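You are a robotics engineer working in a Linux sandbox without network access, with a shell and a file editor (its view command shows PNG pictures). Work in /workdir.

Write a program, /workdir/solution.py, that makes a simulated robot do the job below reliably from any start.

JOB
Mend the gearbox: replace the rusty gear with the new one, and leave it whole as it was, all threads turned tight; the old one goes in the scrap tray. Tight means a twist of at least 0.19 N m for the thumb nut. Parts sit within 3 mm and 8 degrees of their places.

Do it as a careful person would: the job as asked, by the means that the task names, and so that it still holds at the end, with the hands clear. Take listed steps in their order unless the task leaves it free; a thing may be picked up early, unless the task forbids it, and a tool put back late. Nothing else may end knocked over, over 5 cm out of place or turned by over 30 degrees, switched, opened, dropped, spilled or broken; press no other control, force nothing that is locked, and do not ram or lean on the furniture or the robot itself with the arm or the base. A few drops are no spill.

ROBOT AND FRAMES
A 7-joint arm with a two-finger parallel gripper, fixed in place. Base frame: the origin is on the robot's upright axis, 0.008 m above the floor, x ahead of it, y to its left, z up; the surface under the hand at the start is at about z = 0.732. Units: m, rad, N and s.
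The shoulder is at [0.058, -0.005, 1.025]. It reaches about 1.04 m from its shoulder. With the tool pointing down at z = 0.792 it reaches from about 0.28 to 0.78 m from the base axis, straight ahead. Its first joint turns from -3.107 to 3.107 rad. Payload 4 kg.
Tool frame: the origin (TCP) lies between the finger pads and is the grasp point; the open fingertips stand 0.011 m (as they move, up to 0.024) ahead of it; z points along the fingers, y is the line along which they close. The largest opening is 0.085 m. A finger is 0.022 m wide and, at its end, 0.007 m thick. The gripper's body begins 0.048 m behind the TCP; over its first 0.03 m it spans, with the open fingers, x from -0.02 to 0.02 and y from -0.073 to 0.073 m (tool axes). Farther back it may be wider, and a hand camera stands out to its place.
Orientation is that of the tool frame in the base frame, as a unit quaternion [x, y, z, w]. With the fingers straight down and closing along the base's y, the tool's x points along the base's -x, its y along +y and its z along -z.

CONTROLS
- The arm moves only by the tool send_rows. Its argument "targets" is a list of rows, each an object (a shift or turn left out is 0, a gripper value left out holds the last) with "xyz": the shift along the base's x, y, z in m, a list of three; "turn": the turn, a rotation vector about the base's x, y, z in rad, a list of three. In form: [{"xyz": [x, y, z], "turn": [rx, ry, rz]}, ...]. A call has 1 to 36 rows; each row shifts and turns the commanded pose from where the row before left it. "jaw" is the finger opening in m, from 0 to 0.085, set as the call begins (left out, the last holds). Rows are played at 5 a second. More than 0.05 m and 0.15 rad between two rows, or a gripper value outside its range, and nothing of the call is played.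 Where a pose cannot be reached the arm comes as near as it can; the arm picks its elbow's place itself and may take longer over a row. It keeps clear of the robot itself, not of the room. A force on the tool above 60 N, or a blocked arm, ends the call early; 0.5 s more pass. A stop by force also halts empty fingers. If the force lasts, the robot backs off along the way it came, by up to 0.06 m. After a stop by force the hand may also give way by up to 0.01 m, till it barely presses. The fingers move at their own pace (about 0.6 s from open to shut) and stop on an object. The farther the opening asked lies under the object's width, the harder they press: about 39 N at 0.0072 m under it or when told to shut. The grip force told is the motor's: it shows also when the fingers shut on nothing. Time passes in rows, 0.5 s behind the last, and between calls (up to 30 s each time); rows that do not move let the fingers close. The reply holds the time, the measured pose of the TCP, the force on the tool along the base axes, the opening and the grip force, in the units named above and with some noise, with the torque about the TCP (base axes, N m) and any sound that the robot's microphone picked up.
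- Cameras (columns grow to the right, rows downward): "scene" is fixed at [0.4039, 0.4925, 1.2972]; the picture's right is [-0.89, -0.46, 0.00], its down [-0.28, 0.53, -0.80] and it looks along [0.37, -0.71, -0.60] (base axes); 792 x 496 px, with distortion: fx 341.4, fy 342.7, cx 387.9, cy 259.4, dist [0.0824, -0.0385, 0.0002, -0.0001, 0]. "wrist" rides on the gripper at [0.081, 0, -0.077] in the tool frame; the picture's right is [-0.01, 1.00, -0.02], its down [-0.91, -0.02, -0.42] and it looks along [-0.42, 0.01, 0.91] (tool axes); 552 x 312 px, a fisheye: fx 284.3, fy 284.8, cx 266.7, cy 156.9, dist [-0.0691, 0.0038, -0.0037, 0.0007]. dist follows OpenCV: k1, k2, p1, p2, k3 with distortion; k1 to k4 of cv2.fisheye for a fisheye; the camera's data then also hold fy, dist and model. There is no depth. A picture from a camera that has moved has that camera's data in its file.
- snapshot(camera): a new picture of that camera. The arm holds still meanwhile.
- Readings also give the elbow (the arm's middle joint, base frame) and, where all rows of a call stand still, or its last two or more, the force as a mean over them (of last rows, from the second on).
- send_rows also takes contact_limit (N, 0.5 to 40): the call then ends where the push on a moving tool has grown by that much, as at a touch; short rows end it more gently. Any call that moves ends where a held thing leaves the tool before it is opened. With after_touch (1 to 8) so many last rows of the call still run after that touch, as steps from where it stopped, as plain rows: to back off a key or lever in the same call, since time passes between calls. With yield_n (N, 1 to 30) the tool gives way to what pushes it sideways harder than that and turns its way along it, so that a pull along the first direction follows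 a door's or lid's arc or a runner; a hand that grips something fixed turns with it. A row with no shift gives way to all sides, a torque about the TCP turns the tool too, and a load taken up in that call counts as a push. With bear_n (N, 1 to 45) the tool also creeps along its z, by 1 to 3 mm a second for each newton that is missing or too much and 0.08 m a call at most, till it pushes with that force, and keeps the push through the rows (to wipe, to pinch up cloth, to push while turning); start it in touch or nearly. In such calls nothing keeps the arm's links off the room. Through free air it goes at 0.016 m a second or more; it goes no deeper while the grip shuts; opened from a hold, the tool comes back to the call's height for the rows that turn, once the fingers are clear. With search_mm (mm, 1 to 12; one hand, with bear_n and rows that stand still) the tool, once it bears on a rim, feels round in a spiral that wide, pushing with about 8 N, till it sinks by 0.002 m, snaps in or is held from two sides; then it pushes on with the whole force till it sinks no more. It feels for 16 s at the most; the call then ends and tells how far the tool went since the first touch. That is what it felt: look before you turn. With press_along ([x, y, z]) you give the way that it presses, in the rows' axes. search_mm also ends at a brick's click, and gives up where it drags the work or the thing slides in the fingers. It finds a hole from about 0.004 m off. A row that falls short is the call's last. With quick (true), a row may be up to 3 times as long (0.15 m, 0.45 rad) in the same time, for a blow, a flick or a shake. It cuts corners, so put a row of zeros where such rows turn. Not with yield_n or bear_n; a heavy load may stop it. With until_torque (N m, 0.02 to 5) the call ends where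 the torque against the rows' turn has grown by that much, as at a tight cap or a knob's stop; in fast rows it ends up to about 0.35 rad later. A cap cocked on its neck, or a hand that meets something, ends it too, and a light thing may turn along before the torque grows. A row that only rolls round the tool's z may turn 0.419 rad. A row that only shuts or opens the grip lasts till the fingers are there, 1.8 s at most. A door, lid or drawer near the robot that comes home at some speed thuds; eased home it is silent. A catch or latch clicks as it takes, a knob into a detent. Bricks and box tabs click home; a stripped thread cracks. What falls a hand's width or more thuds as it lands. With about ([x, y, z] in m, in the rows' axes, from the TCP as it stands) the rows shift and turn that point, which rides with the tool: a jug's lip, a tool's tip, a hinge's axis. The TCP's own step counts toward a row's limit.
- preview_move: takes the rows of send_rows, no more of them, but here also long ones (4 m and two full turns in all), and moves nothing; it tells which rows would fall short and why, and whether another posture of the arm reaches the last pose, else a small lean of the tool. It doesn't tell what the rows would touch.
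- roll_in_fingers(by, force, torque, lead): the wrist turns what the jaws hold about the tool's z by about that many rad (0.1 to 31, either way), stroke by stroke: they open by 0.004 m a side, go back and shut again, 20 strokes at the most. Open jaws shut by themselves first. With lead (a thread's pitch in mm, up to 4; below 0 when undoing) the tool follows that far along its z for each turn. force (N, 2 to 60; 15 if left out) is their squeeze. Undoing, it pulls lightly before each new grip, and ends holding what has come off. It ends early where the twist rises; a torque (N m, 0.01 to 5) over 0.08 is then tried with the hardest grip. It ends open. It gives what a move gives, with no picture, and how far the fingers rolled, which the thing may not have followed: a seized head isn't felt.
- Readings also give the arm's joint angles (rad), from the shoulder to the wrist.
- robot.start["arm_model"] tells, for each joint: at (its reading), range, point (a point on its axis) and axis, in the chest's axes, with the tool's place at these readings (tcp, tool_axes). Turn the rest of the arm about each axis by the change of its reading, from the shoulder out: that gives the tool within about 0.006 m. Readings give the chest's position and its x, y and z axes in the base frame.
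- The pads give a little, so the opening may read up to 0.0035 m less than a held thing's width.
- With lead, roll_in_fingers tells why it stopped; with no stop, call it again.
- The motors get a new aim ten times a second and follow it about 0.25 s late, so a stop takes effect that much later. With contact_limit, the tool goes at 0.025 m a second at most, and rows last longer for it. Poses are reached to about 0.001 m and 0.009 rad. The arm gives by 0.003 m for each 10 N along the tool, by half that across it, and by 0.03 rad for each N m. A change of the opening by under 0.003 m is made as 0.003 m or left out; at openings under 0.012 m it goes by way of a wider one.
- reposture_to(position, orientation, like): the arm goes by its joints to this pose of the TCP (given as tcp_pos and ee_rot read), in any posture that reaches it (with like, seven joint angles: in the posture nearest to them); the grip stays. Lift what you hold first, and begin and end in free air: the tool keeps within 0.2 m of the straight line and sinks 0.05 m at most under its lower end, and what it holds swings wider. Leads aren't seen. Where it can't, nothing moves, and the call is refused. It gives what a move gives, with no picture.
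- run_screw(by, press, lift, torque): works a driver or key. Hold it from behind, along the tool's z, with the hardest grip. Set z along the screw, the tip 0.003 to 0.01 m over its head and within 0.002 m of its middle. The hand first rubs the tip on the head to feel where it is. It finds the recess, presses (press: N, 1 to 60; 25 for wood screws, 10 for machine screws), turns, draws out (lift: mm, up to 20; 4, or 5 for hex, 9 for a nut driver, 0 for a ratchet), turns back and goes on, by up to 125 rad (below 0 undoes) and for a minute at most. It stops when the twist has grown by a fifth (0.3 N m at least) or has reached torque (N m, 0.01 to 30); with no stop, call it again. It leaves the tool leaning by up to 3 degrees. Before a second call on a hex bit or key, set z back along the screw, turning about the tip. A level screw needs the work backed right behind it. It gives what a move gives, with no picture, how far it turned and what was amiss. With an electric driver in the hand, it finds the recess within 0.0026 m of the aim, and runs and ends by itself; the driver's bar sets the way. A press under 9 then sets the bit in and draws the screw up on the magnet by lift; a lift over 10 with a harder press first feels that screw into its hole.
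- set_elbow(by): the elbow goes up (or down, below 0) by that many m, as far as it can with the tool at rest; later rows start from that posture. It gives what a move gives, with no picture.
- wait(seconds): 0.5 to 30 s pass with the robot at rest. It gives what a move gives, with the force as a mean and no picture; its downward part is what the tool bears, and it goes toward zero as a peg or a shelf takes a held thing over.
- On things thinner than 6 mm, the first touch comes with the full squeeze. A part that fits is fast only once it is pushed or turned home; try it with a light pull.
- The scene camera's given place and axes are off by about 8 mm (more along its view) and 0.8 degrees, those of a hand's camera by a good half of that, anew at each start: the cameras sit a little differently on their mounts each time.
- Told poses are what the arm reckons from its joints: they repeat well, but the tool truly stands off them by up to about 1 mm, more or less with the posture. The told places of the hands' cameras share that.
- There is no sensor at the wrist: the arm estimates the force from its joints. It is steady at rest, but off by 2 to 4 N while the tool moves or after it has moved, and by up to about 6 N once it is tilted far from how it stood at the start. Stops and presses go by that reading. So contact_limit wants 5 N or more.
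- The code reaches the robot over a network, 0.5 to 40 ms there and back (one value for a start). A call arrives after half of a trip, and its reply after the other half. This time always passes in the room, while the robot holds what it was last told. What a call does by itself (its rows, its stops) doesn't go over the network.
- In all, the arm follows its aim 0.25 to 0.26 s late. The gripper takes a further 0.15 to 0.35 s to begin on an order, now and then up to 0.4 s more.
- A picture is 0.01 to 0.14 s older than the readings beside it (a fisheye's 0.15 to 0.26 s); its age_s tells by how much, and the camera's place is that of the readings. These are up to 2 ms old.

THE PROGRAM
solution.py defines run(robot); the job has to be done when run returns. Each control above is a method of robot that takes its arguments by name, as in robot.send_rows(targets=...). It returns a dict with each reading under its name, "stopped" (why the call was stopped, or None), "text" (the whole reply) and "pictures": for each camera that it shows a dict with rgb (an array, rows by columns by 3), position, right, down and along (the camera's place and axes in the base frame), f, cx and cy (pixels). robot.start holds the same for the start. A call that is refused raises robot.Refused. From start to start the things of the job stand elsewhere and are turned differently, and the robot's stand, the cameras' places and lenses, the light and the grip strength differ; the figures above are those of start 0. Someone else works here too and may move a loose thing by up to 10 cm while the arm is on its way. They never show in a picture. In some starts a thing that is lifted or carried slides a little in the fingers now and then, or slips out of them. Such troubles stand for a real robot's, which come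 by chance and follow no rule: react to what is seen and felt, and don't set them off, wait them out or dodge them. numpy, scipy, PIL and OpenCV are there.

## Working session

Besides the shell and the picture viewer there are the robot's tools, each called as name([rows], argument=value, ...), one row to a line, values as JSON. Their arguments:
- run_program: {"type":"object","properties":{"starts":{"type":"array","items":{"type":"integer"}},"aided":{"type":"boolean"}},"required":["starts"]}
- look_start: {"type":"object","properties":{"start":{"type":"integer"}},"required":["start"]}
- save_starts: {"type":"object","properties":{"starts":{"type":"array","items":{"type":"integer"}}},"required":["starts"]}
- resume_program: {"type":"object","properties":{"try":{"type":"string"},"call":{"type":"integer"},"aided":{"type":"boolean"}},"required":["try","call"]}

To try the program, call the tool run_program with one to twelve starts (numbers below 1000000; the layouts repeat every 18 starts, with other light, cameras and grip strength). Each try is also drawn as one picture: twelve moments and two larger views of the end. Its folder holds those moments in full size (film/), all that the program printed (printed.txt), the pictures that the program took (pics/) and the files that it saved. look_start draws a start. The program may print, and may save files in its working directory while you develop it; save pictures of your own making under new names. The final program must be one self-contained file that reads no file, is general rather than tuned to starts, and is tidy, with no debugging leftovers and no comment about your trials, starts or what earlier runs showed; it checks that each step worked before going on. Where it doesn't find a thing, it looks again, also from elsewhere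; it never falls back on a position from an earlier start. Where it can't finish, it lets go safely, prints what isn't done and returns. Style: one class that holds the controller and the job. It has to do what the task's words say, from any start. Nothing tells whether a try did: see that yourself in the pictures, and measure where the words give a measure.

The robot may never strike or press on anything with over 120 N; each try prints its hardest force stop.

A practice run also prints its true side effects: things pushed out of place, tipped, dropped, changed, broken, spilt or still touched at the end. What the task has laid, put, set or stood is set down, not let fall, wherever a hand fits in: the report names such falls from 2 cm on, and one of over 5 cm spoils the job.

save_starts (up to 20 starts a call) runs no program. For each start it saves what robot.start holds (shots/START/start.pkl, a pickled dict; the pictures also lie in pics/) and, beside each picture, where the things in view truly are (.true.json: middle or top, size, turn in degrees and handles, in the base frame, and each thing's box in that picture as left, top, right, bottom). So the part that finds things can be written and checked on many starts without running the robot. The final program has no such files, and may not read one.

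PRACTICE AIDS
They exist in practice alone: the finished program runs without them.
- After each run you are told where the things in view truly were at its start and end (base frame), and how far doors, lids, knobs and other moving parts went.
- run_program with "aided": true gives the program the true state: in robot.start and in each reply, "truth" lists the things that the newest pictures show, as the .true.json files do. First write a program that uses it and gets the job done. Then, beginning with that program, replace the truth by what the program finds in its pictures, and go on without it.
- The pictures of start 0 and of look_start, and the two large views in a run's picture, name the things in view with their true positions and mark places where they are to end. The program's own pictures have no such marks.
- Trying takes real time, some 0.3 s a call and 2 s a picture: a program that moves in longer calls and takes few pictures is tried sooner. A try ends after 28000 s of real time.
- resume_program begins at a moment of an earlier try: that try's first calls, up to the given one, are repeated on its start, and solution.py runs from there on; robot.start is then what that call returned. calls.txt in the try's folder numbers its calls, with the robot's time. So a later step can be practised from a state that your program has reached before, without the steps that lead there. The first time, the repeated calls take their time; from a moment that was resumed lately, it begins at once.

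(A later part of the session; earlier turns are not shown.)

```bash
cd /workdir; ls; ls dev; wc -l src/*.py; cat dev/build.sh
```

```text
__pycache__
dev
pics
runs
shots
solution.py
src
start0
ba.pkl
ba.py
base.py
build.sh
bush.pkl
bz.py
c174.py
cal.pkl
d1.py
d2.py
d3.py
data.py
dims.py
e1.py
e2.py
e3.py
e4.py
e5.py
e6.py
e7.py
ed.py
final_051.py
gear.pkl
gear2.pkl
gi.py
gset.pkl
hunts.pkl
j.py
job_016.py
job_026.py
job_033.py
job_034.py
job_039.py
job_046.py
job_047.py
job_051.py
k.py
k2.py
lg.sh
lk.py
m1.py
m10.py
m11.py
m2.py
m3.py
m4.py
m5.py
m6.py
m7.py
m8.py
m9.py
mem.py
mk_cal.py
mkb.py
mkg.py
mkset.py
mont.py
ny.py
og.py
og2.py
oset.pkl
ov.py
q.py
r.py
r167.py
r174.py
r174b.py
rcol.py
restore.py
s.py
show.py
sum.sh
t1.py
t10.py
t11.py
t12.py
t2.py
t3.py
t4.py
t5.py
t6.py
t65.py
t7.py
t8.py
t9.py
tail.py
tb.py
tb2.py
tb3.py
tg.py
tg2.py
tg3.py
tg4.py
th.py
th2.py
to1.py
tq.py
tv.sh
ty.py
v0.py
v3.py
vision_016.py
vision_026.py
vision_033.py
vision_034.py
vision_039.py
vision_051.py
vt.py
w1.py
w2.py
w3.py
x0.py
x1.py
  940 src/job.py
  590 src/vision.py
 1530 total
#!/bin/bash
# usage: build.sh final | build.sh dev [main-snippet-file]
cd /workdir
cat src/vision.py src/job.py > solution.py
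if [ "$1" != final ]; then
  echo "
TRACE = 'find_case sight locate see_held reach_for pick park scrap insert is_seated unscrew nut_height screw_down take_off put_on held_square hunt bush_clings bush_stays draw_off_shaft check_shaft grip_on discard_old_gear follow_case lift unfold'.split()
def MAIN(m): m.mend()" >> solution.py
  [ -n "$2" ] && cat "$2" >> solution.py
  cat dev/tail.py >> solution.py
fi
python3 -m py_compile solution.py && python3 -m pyflakes solution.py 2>/dev/null | head
```

```bash
cd /workdir; sed -n 1,480p src/job.py
```

```text
# ---------------------------------------------------------------------------------------------------- the arm

SHOULDER = np.array([0.06, 0.0, 1.025])
WRIST = 0.31            # from the TCP back to the wrist joint
FULL_STRETCH = 0.731    # from the shoulder to the wrist joint, at most
EASY_STRETCH = 0.712
LEAN_OVER = 0.42        # how far the hand can lean with its camera going down, as it sets a part down
HAND_TO_TOOL = np.diag([-1.0, 1.0, -1.0])


def stretch(hand):
    return np.linalg.norm(hand[..., :3, 3] + WRIST * hand[..., :3, 2] - SHOULDER, axis=-1)


def bearing(point):
    return math.atan2(point[1] - SHOULDER[1], point[0] - SHOULDER[0])


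def roll_of(hand):
    """About where the arm's last joint stands for a pose of the hand."""
    return wrap(yaw_of(hand) - math.pi - bearing(hand[:3, 3]))


def hand_at(point, roll=0.0, lean=0.0):
    return frame(point, bearing(point) + math.pi + roll, lean)


def leaned_out(hand, pivot, limit=EASY_STRETCH):
    """The pose, with the fingers pointing away from the robot as far as the arm's length asks for."""
    axis = np.array([math.sin(bearing(pivot)), -math.cos(bearing(pivot)), 0])
    for lean in np.arange(0, 0.8, 0.02):
        pose = turned(hand, pivot, lean * axis)
        if stretch(pose) <= limit:
            break
    return pose


def drawn_in(hand, limit=FULL_STRETCH):
    """The pose, shifted towards the robot as far as the arm's length asks for."""
    wrist = hand[:3, 3] + WRIST * hand[:3, 2] - SHOULDER
    spare = math.sqrt(max(limit ** 2 - wrist[2] ** 2, 0)) / math.hypot(*wrist[:2])
    return frame([*(wrist[:2] * min(spare - 1, 0)), 0]) @ hand


def way(start, goal, step=0.04, ease=True):
    """Poses from start to goal, one for each row, that keep the last joint off its ends and the elbow bent."""
    yaw = roll_of(goal) + bearing(goal[:3, 3]) - roll_of(start) - bearing(start[:3, 3])
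    leans = [Rotation.from_matrix((frame(yaw=-yaw_of(p)) @ p)[:3, :3]) for p in (start, goal)]
    lean, shift = (leans[1] * leans[0].inv()).as_rotvec(), goal[:3, 3] - start[:3, 3]
    swing = WRIST * (np.linalg.norm(lean) + abs(yaw) * max(tilt_of(start), tilt_of(goal)))
    rows = max(np.linalg.norm(shift) / step + swing / 0.04, (abs(yaw) + np.linalg.norm(lean)) / 0.14)
    if rows < 1e-4:
        return []
    paces = np.ones(math.ceil(rows))
    if ease:
        paces = np.r_[0.3, 0.7, np.ones(max(0, math.ceil(rows - 2))), 0.7, 0.3]
    poses = []
    for share in np.cumsum(paces) / paces.sum():
        pose = frame(start[:3, 3] + share * shift, yaw_of(start) + share * yaw)
        pose[:3, :3] = pose[:3, :3] @ (Rotation.from_rotvec(share * lean) * leans[0]).as_matrix()
        poses.append(drawn_in(pose, max(stretch(start), stretch(goal), EASY_STRETCH)))
    return poses


def spin(start, angle):
    """Poses that only roll the hand, anticlockwise from above."""
    rows = math.ceil(abs(angle) / 0.39)
    return [start @ frame(yaw=angle * (k + 1) / rows) for k in range(rows)]


def swaying(poses, radius):
    """The poses, shifted along a level spiral that closes in on the last one."""
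    return [frame(placed(frame(yaw=k * math.pi / 4), np.array([radius * (1 - k / len(poses)), 0, 0]))) @ pose
            for k, pose in enumerate(poses, 1)]


def underside(grip):
    """Points on the fingers, the gripper's body and the camera, in the hand's frame, as it closes for a pinch."""
    shut, wide, tip = grip.width / 2 / MM + 2, grip.opening / 2 / MM, -fingertip(grip.width) / MM
    pad, link = np.linspace(-11.5, 11.5, 5), (-19, 0, 19)
    rows = [(pad, shut, tip), (pad, wide + 3, tip + 1), (pad, wide + 8, tip + 1), (pad[::4], wide + 2, tip + 15),
            (pad[::2], wide + 12, tip + 20), (pad[::4], wide + 2, tip + 32), (link, wide + 12, tip + 41),
            (link, wide + 32, tip + 45), (link, wide + 1, tip + 54), (link, 8, 48),
            ((-38, 38), 20, 65), ((-38, 38), 60, 65), ((-100, -70, 40), 20, 58), ((-50, 50), 30, 130)]
    return np.array([(x, side * y, z) for xs, y, z in rows for x in xs for side in (-1, 1)]) * MM


def slant_of(part, axis):
    """How far the hand has to lean back to bring upright a part whose axis is given in the hand's frame."""
    if part is RUSTY_GEAR:
        axis = axis * np.copysign(1, axis[..., 2:])
    return wrap(np.arctan2(-axis[..., 0], axis[..., 2]) - 1) + 1


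def plan_grip(part, pose, ground, yaw, missed):
    """The best pinch and pose of the hand on a loose part: clear of the ground, in reach, upright, at the yaw, and
    unlike the poses that have missed it."""
    angles = np.array(list(itertools.product(np.radians(range(-180, 180, 6)), np.arange(-11, 13) * 0.06,
                                             np.arange(-2, 3) * 0.15)))
    turns = np.tile(np.eye(4), (len(angles), 1, 1))
    turns[:, :3, :3] = Rotation.from_euler('ZYX', angles + [yaw, 0, 0]).as_matrix()
    twist, lean, sideways = angles.T
    roll, slant = wrap(yaw + twist - math.pi - bearing(pose[:3, 3])), slant_of(part, pose[:3, 2] @ turns[:, :3, :3])
    awkward = (0.05 * abs(twist) + 0.3 * (abs(twist) > 0.05) + np.maximum(lean, -1.5 * lean) + 2 * abs(sideways)
               + 20 * np.maximum(abs(roll) - 2.8, 0))
    to_right = 0.5 * abs(slant) + 2.5 * abs(slant - slant.clip(-LEAN_OVER, part.lean))
    options = []
    for grip in part.pinches if pose[2, 2] > -0.5 else part.pinches[-1:]:
        along = abs(turns[:, :3, 1] @ pose[:3, :3] @ (UP if grip.across is None else grip.across)).clip(0, 1)
        askew = np.arcsin(along) if grip.across is None else np.arccos(along)
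        price = (awkward + 3 * askew + (0.2 if grip.across is UP else to_right) + (grip is not part.pinches[0]))
        for aside, back in itertools.product((0, -3, 3, -6, 6), (0, 1, 2, 3.5, 5, 7)) if askew.min() < 0.6 else ():
            hands = frame(placed(pose, grip.at)) @ turns[askew < 0.6] @ frame((aside * MM, 0, grip.back + back * MM))
            points = placed_each(hands, underside(grip))
            sunk = ground(points) + 0.5 * MM - points[..., 2]
            if grip.across is None and pose[2, 2] > 0.3:
                local = placed(np.linalg.inv(pose), points)
                sunk = np.maximum(sunk, part.summit(local) - local[..., 2])
            bite = (fingertip(grip.width) - grip.back) / MM - back
            cost = (price[askew < 0.6] + 0.01 * abs(aside) + 0.03 * back + 0.1 * max(2 - bite, 0) ** 2
                    + 0.5 * sunk.max(1).clip(0) / MM + 0.3 * (stretch(hands) - EASY_STRETCH).clip(0) / MM)
            for miss in missed:
                cost += 2 * np.exp(-(((hands - miss) / [0.5, 0.5, 0.5, 0.03]) ** 2).sum((1, 2)))
            options.append((cost.min(), grip, hands[cost.argmin()]))
    return min(options, key=lambda option: option[0], default=(0, None, None))[1:]


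# ---------------------------------------------------------------------------------------------------- the job

NUTS = ('first nut', 'second nut')
THINGS = {NUTS[0]: NUT, NUTS[1]: NUT, 'cover': COVER, 'rod': ROD, 'old gear': RUSTY_GEAR, 'new gear': GEAR,
          'bush': BUSH, 'washer': WASHER, 'tray': TRAY}
# Where the parts sit in the case, and how far above that they are clear of their pins.
SEATS = {name: frame(np.array(at) * MM) for name, at in {
    NUTS[0]: (*STUDS[0], 45.8), NUTS[1]: (*STUDS[1], 45.8), 'cover': (0, 0, 42.5), 'rod': (-14, 0, 27),
    'old gear': (-20, 0, 19), 'new gear': (-20, 0, 19), 'bush': (-20, 0, 19), 'washer': (-20, 0, 16)}.items()}
ENTRY = {NUTS[0]: 0.019, NUTS[1]: 0.019, 'cover': 0.023, 'rod': 0.017, 'new gear': 0.026, 'bush': 0.025,
         'washer': 0.028}
ROUND = (*NUTS, 'bush', 'washer')
NOMINAL_TABLE = 0.735
CLEARANCE = 0.072       # above the table, over everything on the case
PITCH = 1 * MM
THREAD = 6.5 * MM       # how far a nut runs on its thread
STROKE = 4.6            # rad that one grip turns a nut
TIGHTEN = 0.35          # N m
NIP = 0.7               # rad that the fingers turn on beyond that


class GearboxMender:
    def __init__(self, robot):
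        self.robot = robot
        self.reading = robot.start
        self.aim = self.hand
        self.mount = np.eye(4)
        self.case = None
        self.table = NOMINAL_TABLE
        self.at = {}                # where each loose thing was last seen
        self.astray = set()         # loose parts that may lie any way up
        self.colours = {}           # samples of each part's colour
        self.missed = []            # poses in which the hand has reached for a part in vain
        self.put_backs = 0          # how often the rusty gear has had to go back on its shaft
        self.fitted = set(SEATS) - {'new gear'}
        self.held, self.in_hand, self.grip = None, None, NUT.pinches[0]
        self.grid, self.bare = None, None

    # ------------------------------------------------------------------------------------------ moving

    @property
    def hand(self):
        pose = frame(self.reading['tcp_pos'])
        pose[:3, :3] = Rotation.from_quat(self.reading['ee_rot']).as_matrix() @ HAND_TO_TOOL
        return pose

    @property
    def width(self):
        return self.reading['grip_width']

    def note(self, reading):
        """Keeps a reply, and notices when the held part is gone."""
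        self.reading = reading
        if self.held and (self.width < 0.006 or 'left the tool' in (reading['stopped'] or '')):
            name, self.held = self.held, None
            self.at[name] = frame([*(self.hand @ self.in_hand)[:2, 3], self.table], yaw_of(self.hand @ self.in_hand))
            self.astray.add(name)
            self.aim = self.hand
            raise InterruptedError(f'the {name} slipped out of the fingers')

    def play(self, poses, **options):
        """Sends the hand through the poses. Returns why it stopped early, or None."""
        for first in range(0, len(poses), 36):
            rows = []
            for pose in poses[first:first + 36]:
                turn = Rotation.from_matrix(pose[:3, :3] @ self.aim[:3, :3].T).as_rotvec()
                rows.append({'xyz': (pose[:3, 3] - self.aim[:3, 3]).round(7).tolist(), 'turn': turn.round(7).tolist()})
                self.aim = pose
            self.note(self.robot.send_rows(targets=rows, **options))
            stopped = self.reading['stopped'] or ('out of reach' if 'out of reach' in self.reading['text'] else None)
            if stopped and "row's line" in stopped:
                self.aim = raised(self.aim, self.hand[2, 3] - self.aim[2, 3])
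            elif stopped and 'hold nothing' not in stopped or 'bear_n' in options:
                self.aim = self.hand
            if stopped:
                return stopped
        return None

    def move(self, *goals, step=0.04, **options):
        """Through free air, by way of the goals. Returns whether the hand arrived."""
        poses = [self.aim]
        for goal in goals:
            poses += way(poses[-1], goal, step)
        stopped = self.play(poses[1:] + poses[-1:], **options) or ''
        drift, miss = offset(self.aim, self.hand), offset(poses[-1], self.hand)
        far_off = np.linalg.norm(drift[:3]) > 1.5 * MM or np.linalg.norm(drift[3:]) > 0.02
        self.aim = self.aim @ nudge(drift * (1 if far_off else 0.2))
        if 'passed its limit' in stopped or 'blocked' in stopped:
            raise InterruptedError('the arm met something')
        return np.linalg.norm(miss[:3]) < 0.01 and np.linalg.norm(miss[3:]) < 0.1

    def lift(self, height, step=0.004, pull=9):
        """Draws what the fingers hold straight up, and puts it back if it holds fast. Returns whether it came."""
        start = self.aim
        rows = way(start, drawn_in(raised(start, height)), step)
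        if self.play(rows + rows[-1:], contact_limit=pull) or self.hand[2, 3] < self.aim[2, 3] - 3.5 * MM:
            self.play(way(self.aim, start, step, False) + [start])
            return False
        return True

    def roll_to(self, goal, **options):
        """Lets the fingers move, then shifts the hand to the goal's place and rolls it round to the goal."""
        angle = roll_of(goal) - roll_of(self.aim)
        there = goal @ frame(yaw=-angle)
        self.play([self.aim] + way(self.aim, there, ease=False) + spin(there, angle), **options)

    def hangs(self, hand):
        """How far the held part reaches below the TCP with the hand at a pose."""
        return hand[2, 3] - placed(hand @ self.in_hand, THINGS[self.held].hull)[:, 2].min()

    def travel(self, goal, **options):
        """Up, over everything on the table, and down to the goal; from a fresh posture if the arm is contorted."""
        joints = self.reading['joint angles']
        for contorted in (abs(joints[2]) > 1.4 or joints[5] < 0 and tilt_of(goal) < 0.5, True):
            if contorted:
                self.unfold()
            safe = self.table + CLEARANCE + (max(self.hangs(self.aim), self.hangs(goal)) if self.held else 0.03)
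            over = [drawn_in(raised(p, safe - p[2, 3])) for p in (self.aim, goal) if p[2, 3] < safe - MM]
            if self.move(*over, goal, step=0.03 if self.held else 0.045, **options) or contorted:
                return

    def lower(self, goal, beyond=0.0):
        """Straight down to the goal and a little beyond, ending at a touch. Returns the height left to go."""
        slow = raised(goal, min(0.008, max(0.0, self.aim[2, 3] - goal[2, 3])))
        self.play(way(self.aim, slow, 0.004, False) + way(slow, raised(goal, -beyond), 0.0015, False) or [goal],
                  contact_limit=6)
        return self.hand[2, 3] - goal[2, 3]

    def straighten_elbow(self):
        if abs(self.reading['joint angles'][2]) > 0.5:
            self.note(self.robot.set_elbow(by=0.2))
            self.aim = self.hand

    def unfold(self):
        """Into the posture from which the hand can roll freely both ways, if the arm finds a way there."""
        rise = SHOULDER[2] + 0.035 - self.aim[2, 3]
        if rise > 0.05:
            self.move(drawn_in(raised(self.aim, 0.06)), drawn_in(raised(self.aim, rise), 0.62))
        for distance in (0.5, 0.45, 0.55, 0.4):
            pose = hand_at(SHOULDER + [distance, 0, 0.035])
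            quaternion = Rotation.from_matrix(pose[:3, :3] @ HAND_TO_TOOL).as_quat()
            try:
                self.note(self.robot.reposture_to(position=pose[:3, 3].tolist(), orientation=quaternion.tolist(),
                                                  like=[0, 0.7, 0, 1.6, 0, 0.8, 0]))
                self.aim = self.hand
                return
            except self.robot.Refused:
                self.straighten_elbow()
                self.move(pose)

    # ------------------------------------------------------------------------------------------ seeing

    def look(self):
        return make_view(self.robot.snapshot(camera='wrist')['pictures']['wrist'], self.hand, self.width)

    def look_at(self, point, height, roll=0.0):
        pose = raised(hand_at(point, roll), height)
        if stretch(pose) > EASY_STRETCH:
            pose = leaned_out(raised(hand_at(point), height), point)
        self.travel(drawn_in(pose), **({} if self.held else {'jaw': 0.085}))
        return self.look()

    def bodies(self, but=None):
        """The things that can hide others, with their poses."""
        poses = {**self.at, **{name: self.case @ SEATS[name] for name in self.fitted}}
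        if self.held:
            poses[self.held] = self.hand @ self.in_hand
        return [(THINGS[name], pose) for name, pose in poses.items() if name != but] + \
            ([] if but == 'case' else [(OPEN_CASE, self.case)])

    def fit_case(self, views, guess, known_to):
        shut = 'cover' in self.fitted
        others = [body for body in self.bodies('case') if not (shut and body[0] is COVER)]
        return fit(SHUT_CASE if shut else OPEN_CASE, views, self.mount, guess, known_to, others)

    def case_in(self, view):
        """The case's pose as this picture has it, which shares the arm's small errors at this posture."""
        found = self.fit_case([view], self.case, spread(1.5, 0.7, 0.03, 0.4))
        if found.quality < 0.3 or apart(found.pose, self.case) > 3 * MM:
            raise InterruptedError('the gearbox is not where it was')
        return found.pose if found.quality > 0.5 else self.case

    def follow_case(self):
        """Finds the case again, as it may have been shifted."""
        views = [self.look_at(self.case[:3, 3], 0.19, roll) for roll in (-1.0, 1.0)]
        part, turns = SHUT_CASE if 'cover' in self.fitted else OPEN_CASE, yaw_of(self.case) + np.arange(-0.8, 0.8, 0.05)
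        guesses = [self.case, *sweep(part, views, self.mount, self.case[:3, 3], 0.15, 0.0025, turns, count=2)]
        best = best_of(self.fit_case(views, guess, spread(4, 0.01, 0.01, 4)) for guess in guesses)
        if best.quality > 0.6:
            self.case = best.pose

    def survey(self, bearings, distance):
        self.unfold()
        views, leans = [], [0.05, 0.65]
        for angle in bearings:
            for lean in leans:
                point = SHOULDER + [distance * math.cos(angle), distance * math.sin(angle), 0.035]
                self.move(hand_at(point, lean=lean), step=0.045, jaw=0.085)
                views.append(self.look())
            leans.reverse()
        return views

    def find_case(self, views):
        """Finds the case, and on it the camera's mount and the table's height."""
        for guess in sweep(SHUT_CASE, views, self.mount, np.array([0.55, 0.1, NOMINAL_TABLE]), 0.5, 0.004, count=2):
            over = drawn_in(raised(guess, 0.19), EASY_STRETCH)[:3, 3]
            close = []
            for roll in (-0.7, -2.2, 0.8, 2.3):
                self.move(hand_at(over, roll), step=0.045)
                close.append(self.look())
            found = calibrate(close, guess)
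            if found.quality < 0.6:
                continue
            flat = placed(found.pose, np.array([46 * MM, -6 * MM, SHUT_CASE.face + fingertip(0)]))
            above = frame(flat, yaw_of(found.pose) + self.side(found.pose))
            self.move(drawn_in(raised(above, 0.06)), raised(above, 0.025), jaw=0.008)
            error = self.feel_down(above, 0.02)
            self.move(raised(above, error + 0.03))
            unmoved = fit(SHUT_CASE, [self.look()], found.mount, found.pose, spread(1.5, 1.5, 0.03, 0.4)).quality > 0.5
            if abs(error) > 0.018 or not unmoved:
                continue
            mount = np.linalg.inv(close[0].eye) @ raised(close[0].eye @ found.mount, error)
            found = fit(SHUT_CASE, close, mount, raised(found.pose, error), spread(5, 0.01, 0.01, 2),
                        mount_spread=MOUNT_SPREAD)
            self.case, self.mount, self.table = found.pose, found.mount, found.pose[2, 3]
            return True
        return False

    def feel_down(self, goal, beyond):
        """Slowly down till the hand touches something. Returns how far above the goal that was."""
        self.play(way(self.aim, raised(goal, -beyond), 0.002, False), contact_limit=6)
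        return self.hand[2, 3] - goal[2, 3]

    def find_everything(self):
        views = []
        for bearings, distance in (((-0.3, 0.2, 0.7), 0.5), ((1.0, 0.45, -0.05, -0.6), 0.42), ((-0.5, 0.0, 0.5), 0.5)):
            latest = self.survey(bearings, distance)
            views = latest if self.case is None else views + latest
            if self.case is None and not self.find_case(views):
                continue
            self.grid, self.bare = bare_table(views, self.mount, self.case[:3, 3], 0.45, 0.005)
            for name, foot, cell in (('tray', 0, 0.004), ('new gear', 0.007, 0.0025)):
                if name in self.at:
                    continue
                for guess in sweep(THINGS[name], views, self.mount, self.case[:3, 3] + foot * UP, 0.5, cell, count=3):
                    if stretch(hand_at(guess[:3, 3], lean=0.6)) < FULL_STRETCH and apart(guess, self.case) > 0.08:
                        self.at[name] = guess
                        if self.sight(name, self.look_at(guess[:3, 3], 0.15)):
                            break
                        del self.at[name]
            if 'tray' in self.at and 'new gear' in self.at:
                return
        raise RuntimeError('the gearbox, the new gear or the scrap tray is not to be seen')

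    def ground(self, name):
        return relief(self.bodies(name), np.array([*self.at[name][:2, 3], self.table]))

    def sight(self, name, view, enough=0.65):
        """Looks for a loose thing in a picture, first where it was last seen. Notes its pose if it is there."""
        part, last, others = THINGS[name], self.at[name], self.bodies(name)

        def near(guesses):
            fits = (resting(part, [view], self.mount, guess, others, self.table) for guess in guesses)
            return best_of(f for f in fits if has_room(part, f.pose, others, self.table - 2 * MM))

        best = near([last])
        if best.quality < 0.8:
            cell = 0.002 if part in (TRAY, COVER) else 0.001
            best = best_of([best, near(sweep(part, [view], self.mount, last[:3, 3], 0.13, cell, count=4))])
        found = best.quality > (enough if apart(best.pose, last) < 8 * MM else 0.65 if part is TRAY else 0.72)
        if found:
            self.at[name] = best.pose
            self.learn_colours(name, view, best.pose)
        return found

    def learn_colours(self, name, view, pose):
        if name not in self.colours:
            shown = visible(THINGS[name], view, self.mount, pose, self.bodies(name))
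            pixels = project(view, self.mount, placed(pose, THINGS[name].core[shown]))
            self.colours[name] = sample(view.rgb, pixels[None])

    def hunt(self, name, view):
        """Looks from all sides for a part that may lie any way up, and on anything. Returns the best fit."""
        part, last, others, seat = THINGS[name], self.at[name], self.bodies(name), self.case @ SEATS[name]
        over = drawn_in(frame([*last[:2, 3], self.table + 0.16]), EASY_STRETCH)[:3, 3]
        views = [view]
        for roll in (-2.0, 2.0):
            self.travel(hand_at(over, roll))
            views.append(self.look())
        for view in views:
            view.like = likeness(view, self.colours.get(name, self.colours[NUTS[0]]))
            for twin in (placed(pose, body.hull) for body, pose in others if body is part):
                cv2.fillConvexPoly(view.like, cv2.convexHull(project(view, self.mount, twin).astype(np.int32)), 0)

        def judge(guess, tilt):
            found = fit(part, views, self.mount, guess, spread(2, 2, tilt, 5), others, least=0.3)
            colour = coloured(part, views, self.mount, found.pose[None])[0] / part.vivid
            if part is RUSTY_GEAR and apart(found.pose, seat) < 2.5 * MM:       # the bush fills its clearest edge
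                found.quality += 0.15
            found.quality *= min(1, colour) * has_room(part, found.pose, others, self.table)
            return found

        guesses = [last, seat, *tumbled(part, views, self.mount, last, self.ground(name)),
                   *sweep(part, views, self.mount, np.array([*last[:2, 3], self.table]), 0.15, 0.0015, count=2)]
        best, middle = best_of(judge(guess, 3) for guess in guesses), part.pinches[0].at
        about = frame(placed(best.pose, middle), math.atan2(best.pose[1, 0], best.pose[0, 0]))
        level = best_of(judge(about @ nudge([0, 0, 0, flip, 0, 0]) @ frame(-middle), 0.05) for flip in (0, math.pi))
        if level.quality > best.quality - 0.04:
            best = level
        if part in (ROD, BUSH, WASHER) and best.pose[2, 2] < 0:
            best.pose = best.pose @ nudge([0, 0, part.hull[:, 2].max(), math.pi, 0, 0])
        return Record(pose=best.pose, quality=best.quality, views=views)

    def locate(self, name, roll=0.0):
        """Looks for a loose thing from above, and further round if it has gone. Returns pictures of it."""
        last, best = self.at[name], Record(quality=0)
        for x, y in ((0, 0), (-0.14, 0), (-0.02, 0.17), (-0.02, -0.17), (-0.15, -0.25), (-0.15, 0.25)):
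            self.at[name] = frame((x, y, 0)) @ last
            view = self.look_at(self.at[name][:3, 3], 0.15, 0.0 if x or y or name in self.astray else roll)
            if name not in self.astray and self.sight(name, view):
                return [view]
            found = best if name == 'tray' else self.hunt(name, view)
            if found.quality > max(0.4, best.quality) and apart(found.pose, found.views[-1].hand) > 0.05:
                self.at[name] = found.pose
                found = self.hunt(name, self.look_at(found.pose[:3, 3], 0.15))
            best = best_of([best, found])
            if best.quality > 0.65:
                break
        self.at[name] = best.pose if best.quality > 0.5 else last
        if best.quality <= 0.5:
            raise RuntimeError(f'the {name} is not to be seen')
        self.astray.discard(name)
        return best.views

    def see_held(self, view):
        """Measures how the held part lies between the fingers."""
        part, expected, others = THINGS[self.held], view.hand @ self.in_hand, self.bodies(self.held)
        best = fit(part, [view], self.mount, expected, spread(1.5, 0.3, 0.3, 3), others)
        middle = placed(expected, self.grip.at)
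        slides = [frame(view.hand[:3, :3] @ [x, 0, z]) @ turned(expected, middle, lean * view.hand[:3, 1])
                  for x in np.arange(-8, 9, 1.0) * MM for z in np.arange(-8, 4, 1.5) * MM
                  for lean in np.radians(np.arange(-40, 41, 4))]
        likeliest = slides[agreement(part, [view], self.mount, np.array(slides), 1.2).argmax()]
        guesses = [likeliest] + [turned(expected, middle, math.pi * view.hand[:3, 1])] * (part is NUT)
        slid = best_of(fit(part, [view], self.mount, guess, spread(2, 2, 3, 3), others) for guess in guesses)
        if slid.quality > best.quality + 0.12:
            best = slid
        if best.quality > 0.35:
            self.in_hand = np.linalg.inv(view.hand) @ best.pose
        return best.quality > 0.35
```

```bash
cd /workdir; sed -n 480,960p src/job.py
```

```text
    # ------------------------------------------------------------------------------------------ handling

    @staticmethod
    def side(pose):
        """Which way round the hand goes on a part that has to be gripped across its y."""
        return 0.0 if abs(roll_of(frame(pose[:3, 3], yaw_of(pose)))) < 2.7 else math.pi

    def grip_on(self, name):
        """A pinch and the hand's pose for it: as the part's seat needs them if that can be done, else as it can."""
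        part, pose = THINGS[name], self.case @ SEATS[name] if name in self.fitted else self.at[name]
        yaw = yaw_of(hand_at(pose[:3, 3])) if name in ROUND else yaw_of(pose) + self.side(self.case)
        if name in self.fitted:
            return part.pinches[0], frame(placed(pose, part.pinches[0].tcp), yaw - (STROKE / 2 if name in NUTS else 0))
        return plan_grip(part, pose, self.ground(name), yaw, self.missed)

    def reach_for(self, name, views):
        """Brings the open fingers round a part. Returns its pose, or None if that failed."""
        part, (grip, hand) = THINGS[name], self.grip_on(name)
        if grip is None:
            return None
        self.grip = grip
        self.missed.append(hand)
        self.travel(drawn_in(raised(hand, 0.028)), jaw=grip.opening)
        self.straighten_elbow()
        view, others = self.look(), self.bodies(name)
        if name in self.fitted:
            pose, seat = self.case @ SEATS[name], self.case_in(view) @ SEATS[name]
            heights, unsure = ((0, THREAD / 2, THREAD), 3) if part is NUT else ((0,), 0.1)
            found = best_of(fit(part, [view], self.mount, raised(seat, height), spread(0.3, unsure, 0.05, 0.3), others)
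                            for height in heights)
            spun = best_of(fit(part, [view], self.mount, seat @ frame(yaw=turn), spread(0.3, 0.1, 0.05, 8), others)
                           for turn in part.turns if part is RUSTY_GEAR)
            found = spun if spun.quality > found.quality + 0.12 else found
        else:
            pose = self.at[name]
            found = resting(part, views + [view], self.mount, pose, others, self.table)
            found = fit(part, [view], self.mount, found.pose, spread(1.5, 0.1, 0.1, 3), others)
        if found.quality > 0.4:
            self.learn_colours(name, view, found.pose)
        elif visible(part, view, self.mount, found.pose, others).sum() > 25:
            return None
        hand = found.pose @ np.linalg.inv(pose) @ hand
        self.move(drawn_in(raised(hand, 0.02)))
        if self.lower(hand, 6 * MM if part in (GEAR, WASHER) else 0.0) > 3.5 * MM:
            self.move(drawn_in(raised(hand, 0.028)))
            return None
        return found.pose

    def take(self, name, pose):
        """Notes that the shut fingers hold a part that lay at the pose; they have centred and aligned it."""
        if name == 'new gear' and pose[:3, 2] @ self.hand[:3, 2] > 0.8:     # the fingertips rest on its face
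            tips = placed(np.linalg.inv(pose) @ self.hand, underside(self.grip))
            gap = (tips[:, 2] - GEAR.summit(tips)).min()
            pose = pose @ frame(gap * UP) if abs(gap) < 6 * MM else pose
        in_hand = np.linalg.inv(self.hand) @ pose
        middle = placed(in_hand, self.grip.at)
        axis = in_hand[:3, :3] @ (UP if self.grip.across is None else self.grip.across)
        aligned = axis * ([1, 0, 1] if self.grip.across is None else [0, 1, 0])
        turn = np.cross(axis, aligned / np.linalg.norm(aligned))
        self.held, self.in_hand = name, frame((0, -middle[1], 0)) @ turned(in_hand, middle, turn)
        self.fitted.discard(name)
        self.at.pop(name, None)
        self.missed.clear()

    def pick(self, name):
        """Grips a part and lifts it clear. Returns whether it is held."""
        views, seat = [], self.case @ SEATS[name]
        if self.held == name:
            return True
        if name not in self.fitted:
            views = self.locate(name, 0.0 if name in (*ROUND, *self.astray) else roll_of(self.grip_on(name)[1]))
            if name in NUTS and apart(self.at[name], seat) < 2.5 * MM:
                self.fitted.add(name)
        pose = self.reach_for(name, views)
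        if pose is not None:
            self.play([self.aim], jaw=0.0)
            if abs(self.width - self.grip.width) > 3.5 * MM:
                self.let_go()
            elif name in NUTS and name in self.fitted:
                self.unscrew(name, pose[2, 3] - seat[2, 3])
            else:
                self.take(name, pose)
                if name == 'old gear' and apart(pose, seat) < 6 * MM and pose[2, 3] < seat[2, 3] + 0.022:
                    self.draw_off_shaft(raised(self.aim, seat[2, 3] - pose[2, 3]))
                elif not self.lift(0.028):
                    self.at[name] = pose
                    self.let_go()
        if not self.held and name not in self.fitted:
            self.astray.add(name)
        elif len(self.missed) > 2:
            self.missed.clear()
            self.lose(name)
        return self.held == name

    def bush_clings(self):
        """Whether the bush's brass shows in the held gear's bore, on the side where a sunken bush is hidden."""
        view = self.look()
        self.see_held(view)
        bore, hub = arc(0, np.arange(2.5, 8, 0.5), 17.9, -yaw_of(self.in_hand), 0.8), arc(15, (2, 4), 17.9, 0, 2.5)
        return brassy(view, self.mount, view.hand @ self.in_hand, bore, hub) > 0.08

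    def bush_shows(self, view, pose):
        """Whether the far side of the bush's rim, seen aslant, stands out as brass against the case's floor."""
        away = pose[:3, 3] - view.eye[:3, 3]
        rim, floor = arc(0, [5.3], 20, 0, 0.5), [(5.3, y, 20) for y in (-10, -8, 8, 10)]
        return brassy(view, self.mount, frame(pose[:3, 3], math.atan2(away[1], away[0])), rim, floor) > 0.5

    def bush_sinks(self):
        """Sways the lifted gear till the washer, which clings to it and carries the bush, has sunk back."""
        lifted = self.aim
        for k, sway in enumerate(np.tile([0, 1, 0, 1.5], 6) * MM):
            if not self.bush_clings():
                return True
            easing = k // 6 * 0.5 * MM * np.array([math.cos(2.4 * k), math.sin(2.4 * k), 0])
            self.play(swaying([frame(easing) @ lifted] * 24, sway))
        return False

    def bush_stays(self, free):
        """Rocks the gear off the bush at that pose. A bush that has come along is felt against the shaft, or is seen
        to be missing from it; then the gear ends over the shaft."""
        mouth, clear = placed(free @ self.in_hand, 2 * MM * UP), raised(free, 0.026)
        self.move(free, step=0.004)
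        self.play([turned(free, mouth, 0.07 * (1 - k / 18) * math.sin(k * math.pi / 3) * axis)
                   for axis in np.eye(3)[:2] for k in range(1, 19)])
        side = self.case[:3, 1] * math.copysign(1, self.case[:3, 1] @ (SHOULDER - mouth))
        if self.play(way(free, frame(8 * MM * side) @ free, 0.0008, False), contact_limit=6):
            self.aim = frame(side * (side @ (self.hand - free)[:3, 3])) @ free
            self.move(free, step=0.004)
            return False
        aside = min((clear @ frame((0, y, 0.012)) for y in (-0.075, 0.075)), key=stretch)
        self.move(free, drawn_in(clear), step=0.008)
        self.move(drawn_in(raised(clear, 0.012)), drawn_in(aside), step=0.02)
        if self.is_seated('bush', self.look()) or self.put_backs > 1:
            return True
        self.move(drawn_in(raised(clear, 0.012)), drawn_in(clear), step=0.02)
        return False

    def draw_off_shaft(self, seated):
        """Lifts the rusty gear so that the washer and the bush stay behind; seated is the hand's pose on it at home.

        A bush that jams in the bore comes loose when the gear is put back on the shaft and let go.
        """
        if not self.lift(max(seated[2, 3] + 0.011 - self.aim[2, 3], MM)):
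            raise RuntimeError('the rusty gear holds fast')
        if not (self.bush_sinks() and self.bush_stays(raised(seated, 0.024))) and self.lower(seated) < 0.022:
            gear = self.hand @ self.in_hand
            self.move(turned(self.aim, gear[:3, 3], np.cross(gear[:3, 2], UP)))
            self.let_go()
            self.fitted.add('old gear')
            self.put_backs += 1

    def let_go(self):
        self.held = None
        self.play([self.aim], jaw=max(self.grip.opening, min(self.width + 0.005, 0.085)))
        self.move(drawn_in(raised(self.aim, 0.03)), step=0.015)

    def free_spot(self, room, inward):
        """The bare place nearest the case that has so much room, in reach with the wrist so far inward of it."""
        free = self.bare.astype(np.uint8)
        cell = self.grid[0, 1, 0] - self.grid[0, 0, 0]
        for body, pose in self.bodies(self.held):
            cells = (placed(pose, body.points) - self.grid[0, 0])[:, :2] / cell
            cv2.fillConvexPoly(free, cv2.convexHull(cells.round().astype(np.int32)), 0)
        lack = np.maximum(room - cv2.distanceTransform(free, cv2.DIST_L2, 5) * cell, 0)
        out = np.linalg.norm((self.grid - SHOULDER)[..., :2], axis=-1)
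        nearest = 0.33 + 0.7 * max(inward, 0)
        farthest = np.clip(np.linalg.norm((self.case[:3, 3] - SHOULDER)[:2]), nearest + 0.08, 0.64 + min(inward, 0))
        unreached = abs(out - out.clip(nearest, farthest))
        cost = np.linalg.norm(self.grid - self.case[:3, 3], axis=-1) + 20 * lack + 5 * unreached
        return self.grid[np.unravel_index(cost.argmin(), cost.shape)]

    def righting_lean(self):
        """The lean of the hand that brings the held part as nearly upright as may be."""
        part = THINGS[self.held]
        return 0.0 if self.grip.across is UP else np.clip(slant_of(part, self.in_hand[:3, 2]), -LEAN_OVER, part.lean)

    def hand_for(self, spot, roll):
        """The hand's pose that sets the held part on a spot; one held by its faces is leant so that it lies down."""
        hand = hand_at(spot, roll, self.righting_lean()) @ nudge([0, 0, 0, 0.45 * round(self.in_hand[1, 2]), 0, 0])
        fingers = hand[2, 3] - placed(hand, underside(self.grip))[:, 2].min()
        return frame([*(spot - (hand @ self.in_hand)[:3, 3])[:2], max(self.hangs(hand), fingers)]) @ hand

    def park(self):
        """Sets the held part down on the table, turned so that it can be gripped again."""
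        name, part = self.held, THINGS[self.held]
        for _ in range(5):
            lean, roll = self.righting_lean(), roll_of(self.hand)
            if lean > 0.5:
                spot = self.free_spot(max(part.room, 0.09), WRIST * math.sin(lean) * math.cos(0.7))
                roll = math.copysign(0.7, bearing(spot) - bearing(self.case[:3, 3]))
            else:
                regrip = 0.0 if name in ROUND else wrap(roll + yaw_of(self.in_hand) + self.side(self.case))
                roll = np.clip(roll + np.clip(regrip, -2.4, 2.4) - regrip, -2.8, 2.8)
                spot = self.free_spot(part.room, WRIST * math.sin(lean) * math.cos(roll))
            self.travel(raised(self.hand_for(spot, roll), 0.022))
            self.see_held(self.look())
            goal = self.hand_for(spot, roll)
            self.move(raised(goal, 0.014))
            if self.lower(goal, 0.006) < 0.008 and self.reading['stopped']:
                self.at[name] = self.hand @ self.in_hand
                if tilt_of(self.at[name]) > 0.35:
                    self.astray.add(name)
                else:
                    self.at[name] = frame(spot, yaw_of(self.at[name]))
                self.let_go()
                return
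            self.bare &= np.linalg.norm(self.grid - spot, axis=-1) > 0.03
        raise RuntimeError(f'there is no free place for the {name}')

    def scrap(self):
        """Sets the held gear down in the tray."""
        roll = roll_of(self.hand)

        def in_tray():
            spot = self.at['tray'][:3, 3] + 4 * MM * UP
            inward = np.array([-math.cos(bearing(spot)), -math.sin(bearing(spot)), 0])
            hand = self.hand_for(spot, roll)
            shift = np.clip(stretch(hand) - EASY_STRETCH, 0, 0.01) * inward
            return leaned_out(frame(shift) @ hand, spot + shift + 0.027 * inward)

        for _ in range(4):
            self.travel(drawn_in(raised(in_tray(), 0.055)))
            view, last = self.look(), self.at['tray']
            self.see_held(view)
            if not self.sight('tray', view):
                self.locate('tray')
            if apart(last, self.at['tray']) < 0.01:
                self.move(raised(in_tray(), 0.035))
                if self.lower(in_tray(), 0.005) < 0.01:
                    pose, floor = self.hand @ self.in_hand, self.at['tray'][2, 3] + TRAY.face
                    self.at['old gear'] = pose if tilt_of(pose) > 0.9 else frame([*pose[:2, 3], floor], yaw_of(pose))
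                    self.let_go()
                    return
        raise RuntimeError('the old gear could not be set into the tray')

    def held_square(self):
        """Whether the held part lies in the fingers as the case needs it."""
        yaw = -yaw_of(self.in_hand) if self.held in ROUND else self.side(self.case)
        off = offset(np.linalg.inv(frame(THINGS[self.held].pinches[0].tcp, yaw)), self.in_hand)
        return abs(off[:3]).max() < 3 * MM and np.linalg.norm(off[3:5]) < 0.045 and abs(off[5]) < 0.15

    def over_seat(self, case):
        """The upright hand's pose that brings the held part to its seat."""
        seat, in_hand = case @ SEATS[self.held], frame(self.in_hand[:3, 3], yaw_of(self.in_hand))
        yaw = yaw_of(hand_at(seat[:3, 3]) @ in_hand) if self.held in ROUND else yaw_of(seat)
        return frame(seat[:3, 3], yaw) @ np.linalg.inv(in_hand)

    def insert(self):
        """Lowers the held part over its pins. Returns whether it went home; it is still held."""
        name, entry = self.held, ENTRY[self.held]
        short = THREAD if name in NUTS else 0.0
        high = max(entry, CLEARANCE - SEATS[name][2, 3] - 0.004)
        self.travel(drawn_in(raised(self.over_seat(self.case), high)))
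        self.straighten_elbow()
        for attempt in range(5):
            view = self.look()
            if not self.see_held(view) or not self.held_square():
                return False
            goal = self.over_seat(self.case_in(view))
            self.move(raised(goal, entry), step=0.008)
            if attempt == 0 and high > entry + 0.005:
                continue
            goal = raised(goal, short)
            gap = self.lower(goal, 0.002)
            if gap > 2 * MM and not (name == 'new gear' and gap < 0.012):
                self.play([self.aim] * 3, bear_n=8, search_mm=3)
                gap = self.lower(raised(self.aim, goal[2, 3] - self.aim[2, 3]), 0.002)
            if name == 'new gear' and 2 * MM < gap < 0.012:
                bore = (self.hand @ self.in_hand)[:3, 3]
                meshing = [turned(self.aim, bore, 0.08 * math.sin(k * math.pi / 8) * UP) for k in range(33)]
                self.play(swaying(meshing, MM), bear_n=4)
                gap = self.lower(raised(self.aim, goal[2, 3] - self.aim[2, 3]), 0.002)
            if gap < 2 * MM:
                return True
            self.move(raised(self.aim, goal[2, 3] - short + entry - self.aim[2, 3]), step=0.005)
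        return False

    def lose(self, name):
        """Notes that a part is not on its seat, but somewhere about."""
        self.fitted.discard(name)
        self.astray.add(name)
        self.at[name] = self.case @ SEATS[name]

    def is_seated(self, name, view):
        part, seat, others = THINGS[name], self.case_in(view) @ SEATS[name], self.bodies(name)
        found = best_of(fit(part, [view], self.mount, seat @ frame(yaw=turn), spread(0.7, 2, 1, 4), others)
                        for turn in ((0, -TOOTH, TOOTH) if part is GEAR else (0,)))
        off = offset(seat, found.pose)
        return (found.quality > (0.3 if part is BUSH else 0.45)
                and max(math.hypot(*off[:2]), off[2]) < 2.5 * MM and abs(off[5]) < math.radians(5)
                and (part is not BUSH or self.bush_shows(view, found.pose)))

    # ------------------------------------------------------------------------------------------ nuts

    def unscrew(self, name, height):
        """Turns the gripped nut, which stands so far up its thread, off it stroke by stroke. Ends holding it."""
        foot = self.aim[:3, 3] - height * UP
        for _ in range(16):
            height = min(height + PITCH * STROKE / (2 * math.pi), THREAD + MM)
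            self.roll_to(hand_at(foot + height * UP, STROKE / 2), jaw=0.0)
            if abs(self.width - self.grip.width) > 2.5 * MM:
                self.let_go()
                self.lose(name)
                return
            if height > THREAD:
                self.take(name, self.hand @ frame(-self.grip.tcp))
                if self.lift(0.016, step=0.002, pull=6):
                    return
                self.held = None
                self.fitted.add(name)
            self.roll_to(hand_at(foot + height * UP, -STROKE / 2), jaw=self.grip.opening)
        raise RuntimeError(f'the {name} does not come off')

    def nut_height(self, name, expected):
        """How far a nut on its stud is above its seat, and its pose."""
        view = self.look()
        seat = self.case_in(view) @ SEATS[name]
        found = fit(NUT, [view], self.mount, raised(seat, expected), spread(0.15, 3, 0.05, 1), self.bodies(name))
        return found.pose[2, 3] - seat[2, 3], found.pose

    def tighten(self, point):
        """Turns the nut at the point till its twist stops the hand, then nips it up till the fingers slip, since a
        jolt can pass for the twist. Returns whether the twist was enough."""
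        self.move(hand_at(point))
        for _ in range(4):
            self.note(self.robot.roll_in_fingers(by=16, lead=PITCH / MM, torque=TIGHTEN))
            self.aim, stop = self.hand, self.reading['stopped'] or ''
            centred = frame(point, yaw_of(self.aim))
            self.play([self.aim, centred] + spin(centred, wrap(-roll_of(centred) - 1) + 1), jaw=self.grip.opening)
            self.move(hand_at(point))
            slipped_at = re.search(r'about ([\d.]+) N m', stop)
            if 'torque asked for' in stop or slipped_at and float(slipped_at[1]) > 0.25:
                self.play([self.aim @ frame(yaw=-angle) for angle in np.linspace(0, NIP, 11)], jaw=0.0)
                return True
        return False

    def screw_down(self, name):
        """Runs the held nut down its stud and tightens it. Returns whether it is tight on the cover."""
        self.roll_to(hand_at(self.aim[:3, 3] - 1.5 * MM * UP, -STROKE / 2))
        height = THREAD
        for _ in range(14):
            self.roll_to(hand_at(self.aim[:3, 3] + MM * UP, STROKE / 2), jaw=self.grip.opening)
            self.play([self.aim])
            height, pose = self.nut_height(name, height)
            start = hand_at(placed(pose, self.grip.tcp), STROKE / 2)
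            self.move(start)
            if height < 1.5 * MM:
                break
            self.roll_to(hand_at(start[:3, 3] - 1.5 * MM * UP, -STROKE / 2), jaw=0.0)
        else:
            raise RuntimeError(f'the {name} does not run down its thread')
        tight = self.tighten(start[:3, 3])
        self.let_go()
        return tight and self.nut_height(name, 0)[0] < 3 * MM

    # ------------------------------------------------------------------------------------------ the steps

    def persist(self, step):
        """Repeats a step until it says that it is done; a part that slips out is fetched again."""
        for attempt in range(14):
            try:
                if attempt and self.case is not None:
                    self.move(drawn_in(raised(self.aim, 0.03)), step=0.015)
                    self.follow_case()
                if step():
                    return
            except (InterruptedError, self.robot.Refused) as trouble:
                print(trouble)
                self.aim = self.hand
        raise RuntimeError('a step failed too often')

    def take_off(self, name):
        if not self.pick(name):
            return False
        self.park()
        return name not in self.astray and self.sight(name, self.look(), 0.5)

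    def discard_old_gear(self):
        if self.pick('old gear'):
            self.scrap()
            in_tray = np.linalg.inv(self.at['tray']) @ self.at['old gear']
            try:
                view = self.locate('tray')[0]
                self.at['old gear'] = self.at['tray'] @ in_tray
                if not self.sight('old gear', view, 0.5):
                    self.locate('old gear')
            except RuntimeError as trouble:
                print(f'{trouble}, but the old gear was felt to rest in the tray')
        if 'old gear' in self.fitted:
            return False
        return abs(offset(self.at['tray'], self.at['old gear'])[:3]).max() < 0.03

    def check_shaft(self):
        """Sees that the washer and the bush have stayed on the shaft; what has not is put on again later."""
        missing, shaft = self.fitted & {'washer', 'bush'}, (self.case @ SEATS['bush'])[:3, 3]
        for roll in (1.5, -1.5, 2.5):
            if missing:
                self.travel(drawn_in(hand_at(shaft, roll) @ frame((-0.02, 0, 0.085))), jaw=0.085)
                view = self.look()
                missing = {name for name in missing if not self.is_seated(name, view)}
        for name in missing:
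            self.lose(name)
        return 'washer' in self.fitted or 'bush' not in self.fitted or self.take_off('bush')

    def put_on(self, name):
        if name in self.fitted:
            return True
        if not self.pick(name):
            if name in self.fitted:
                self.lose(name)
            return False
        if not (self.held_square() and self.insert()):
            self.park()
            return False
        self.held, done = None, False
        self.fitted.add(name)
        try:
            if name in NUTS:
                done = self.screw_down(name)
            else:
                self.let_go()
                done = self.is_seated(name, self.look())
        finally:
            if not done:
                self.lose(name)
        return done

    def steps(self):
        yield 'find the gearbox, the new gear and the tray', lambda: self.find_everything() or True
        for name in (*NUTS, 'cover', 'rod'):
            yield f'take the {name} off', lambda name=name: self.take_off(name)
        yield 'put the rusty gear in the scrap tray', self.discard_old_gear
        yield 'check the washer and the bush', self.check_shaft
        for name in ('washer', 'bush', 'new gear', 'rod', 'cover', *NUTS):
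            yield f'have the {name} on', lambda name=name: self.put_on(name)

    def stand_clear(self):
        self.held = None
        self.play([self.aim], jaw=min(self.width + 0.006, 0.085))
        self.travel(drawn_in(frame([*self.aim[:2, 3], self.table + 0.22], yaw_of(self.aim)), 0.62))

    def mend(self):
        to_do = list(self.steps())
        try:
            while to_do:
                self.persist(to_do[0][1])
                to_do.pop(0)
            print('The gearbox is mended.')
        except RuntimeError as trouble:
            print(f'stopped: {trouble}. Not done:', '; '.join(words for words, _ in to_do))
        for finish in (self.park, self.stand_clear) if self.held else (self.stand_clear,):
            try:
                finish()
            except (InterruptedError, RuntimeError, self.robot.Refused) as trouble:
                print(trouble)
                self.aim = self.hand


def run(robot):
    GearboxMender(robot).mend()
```

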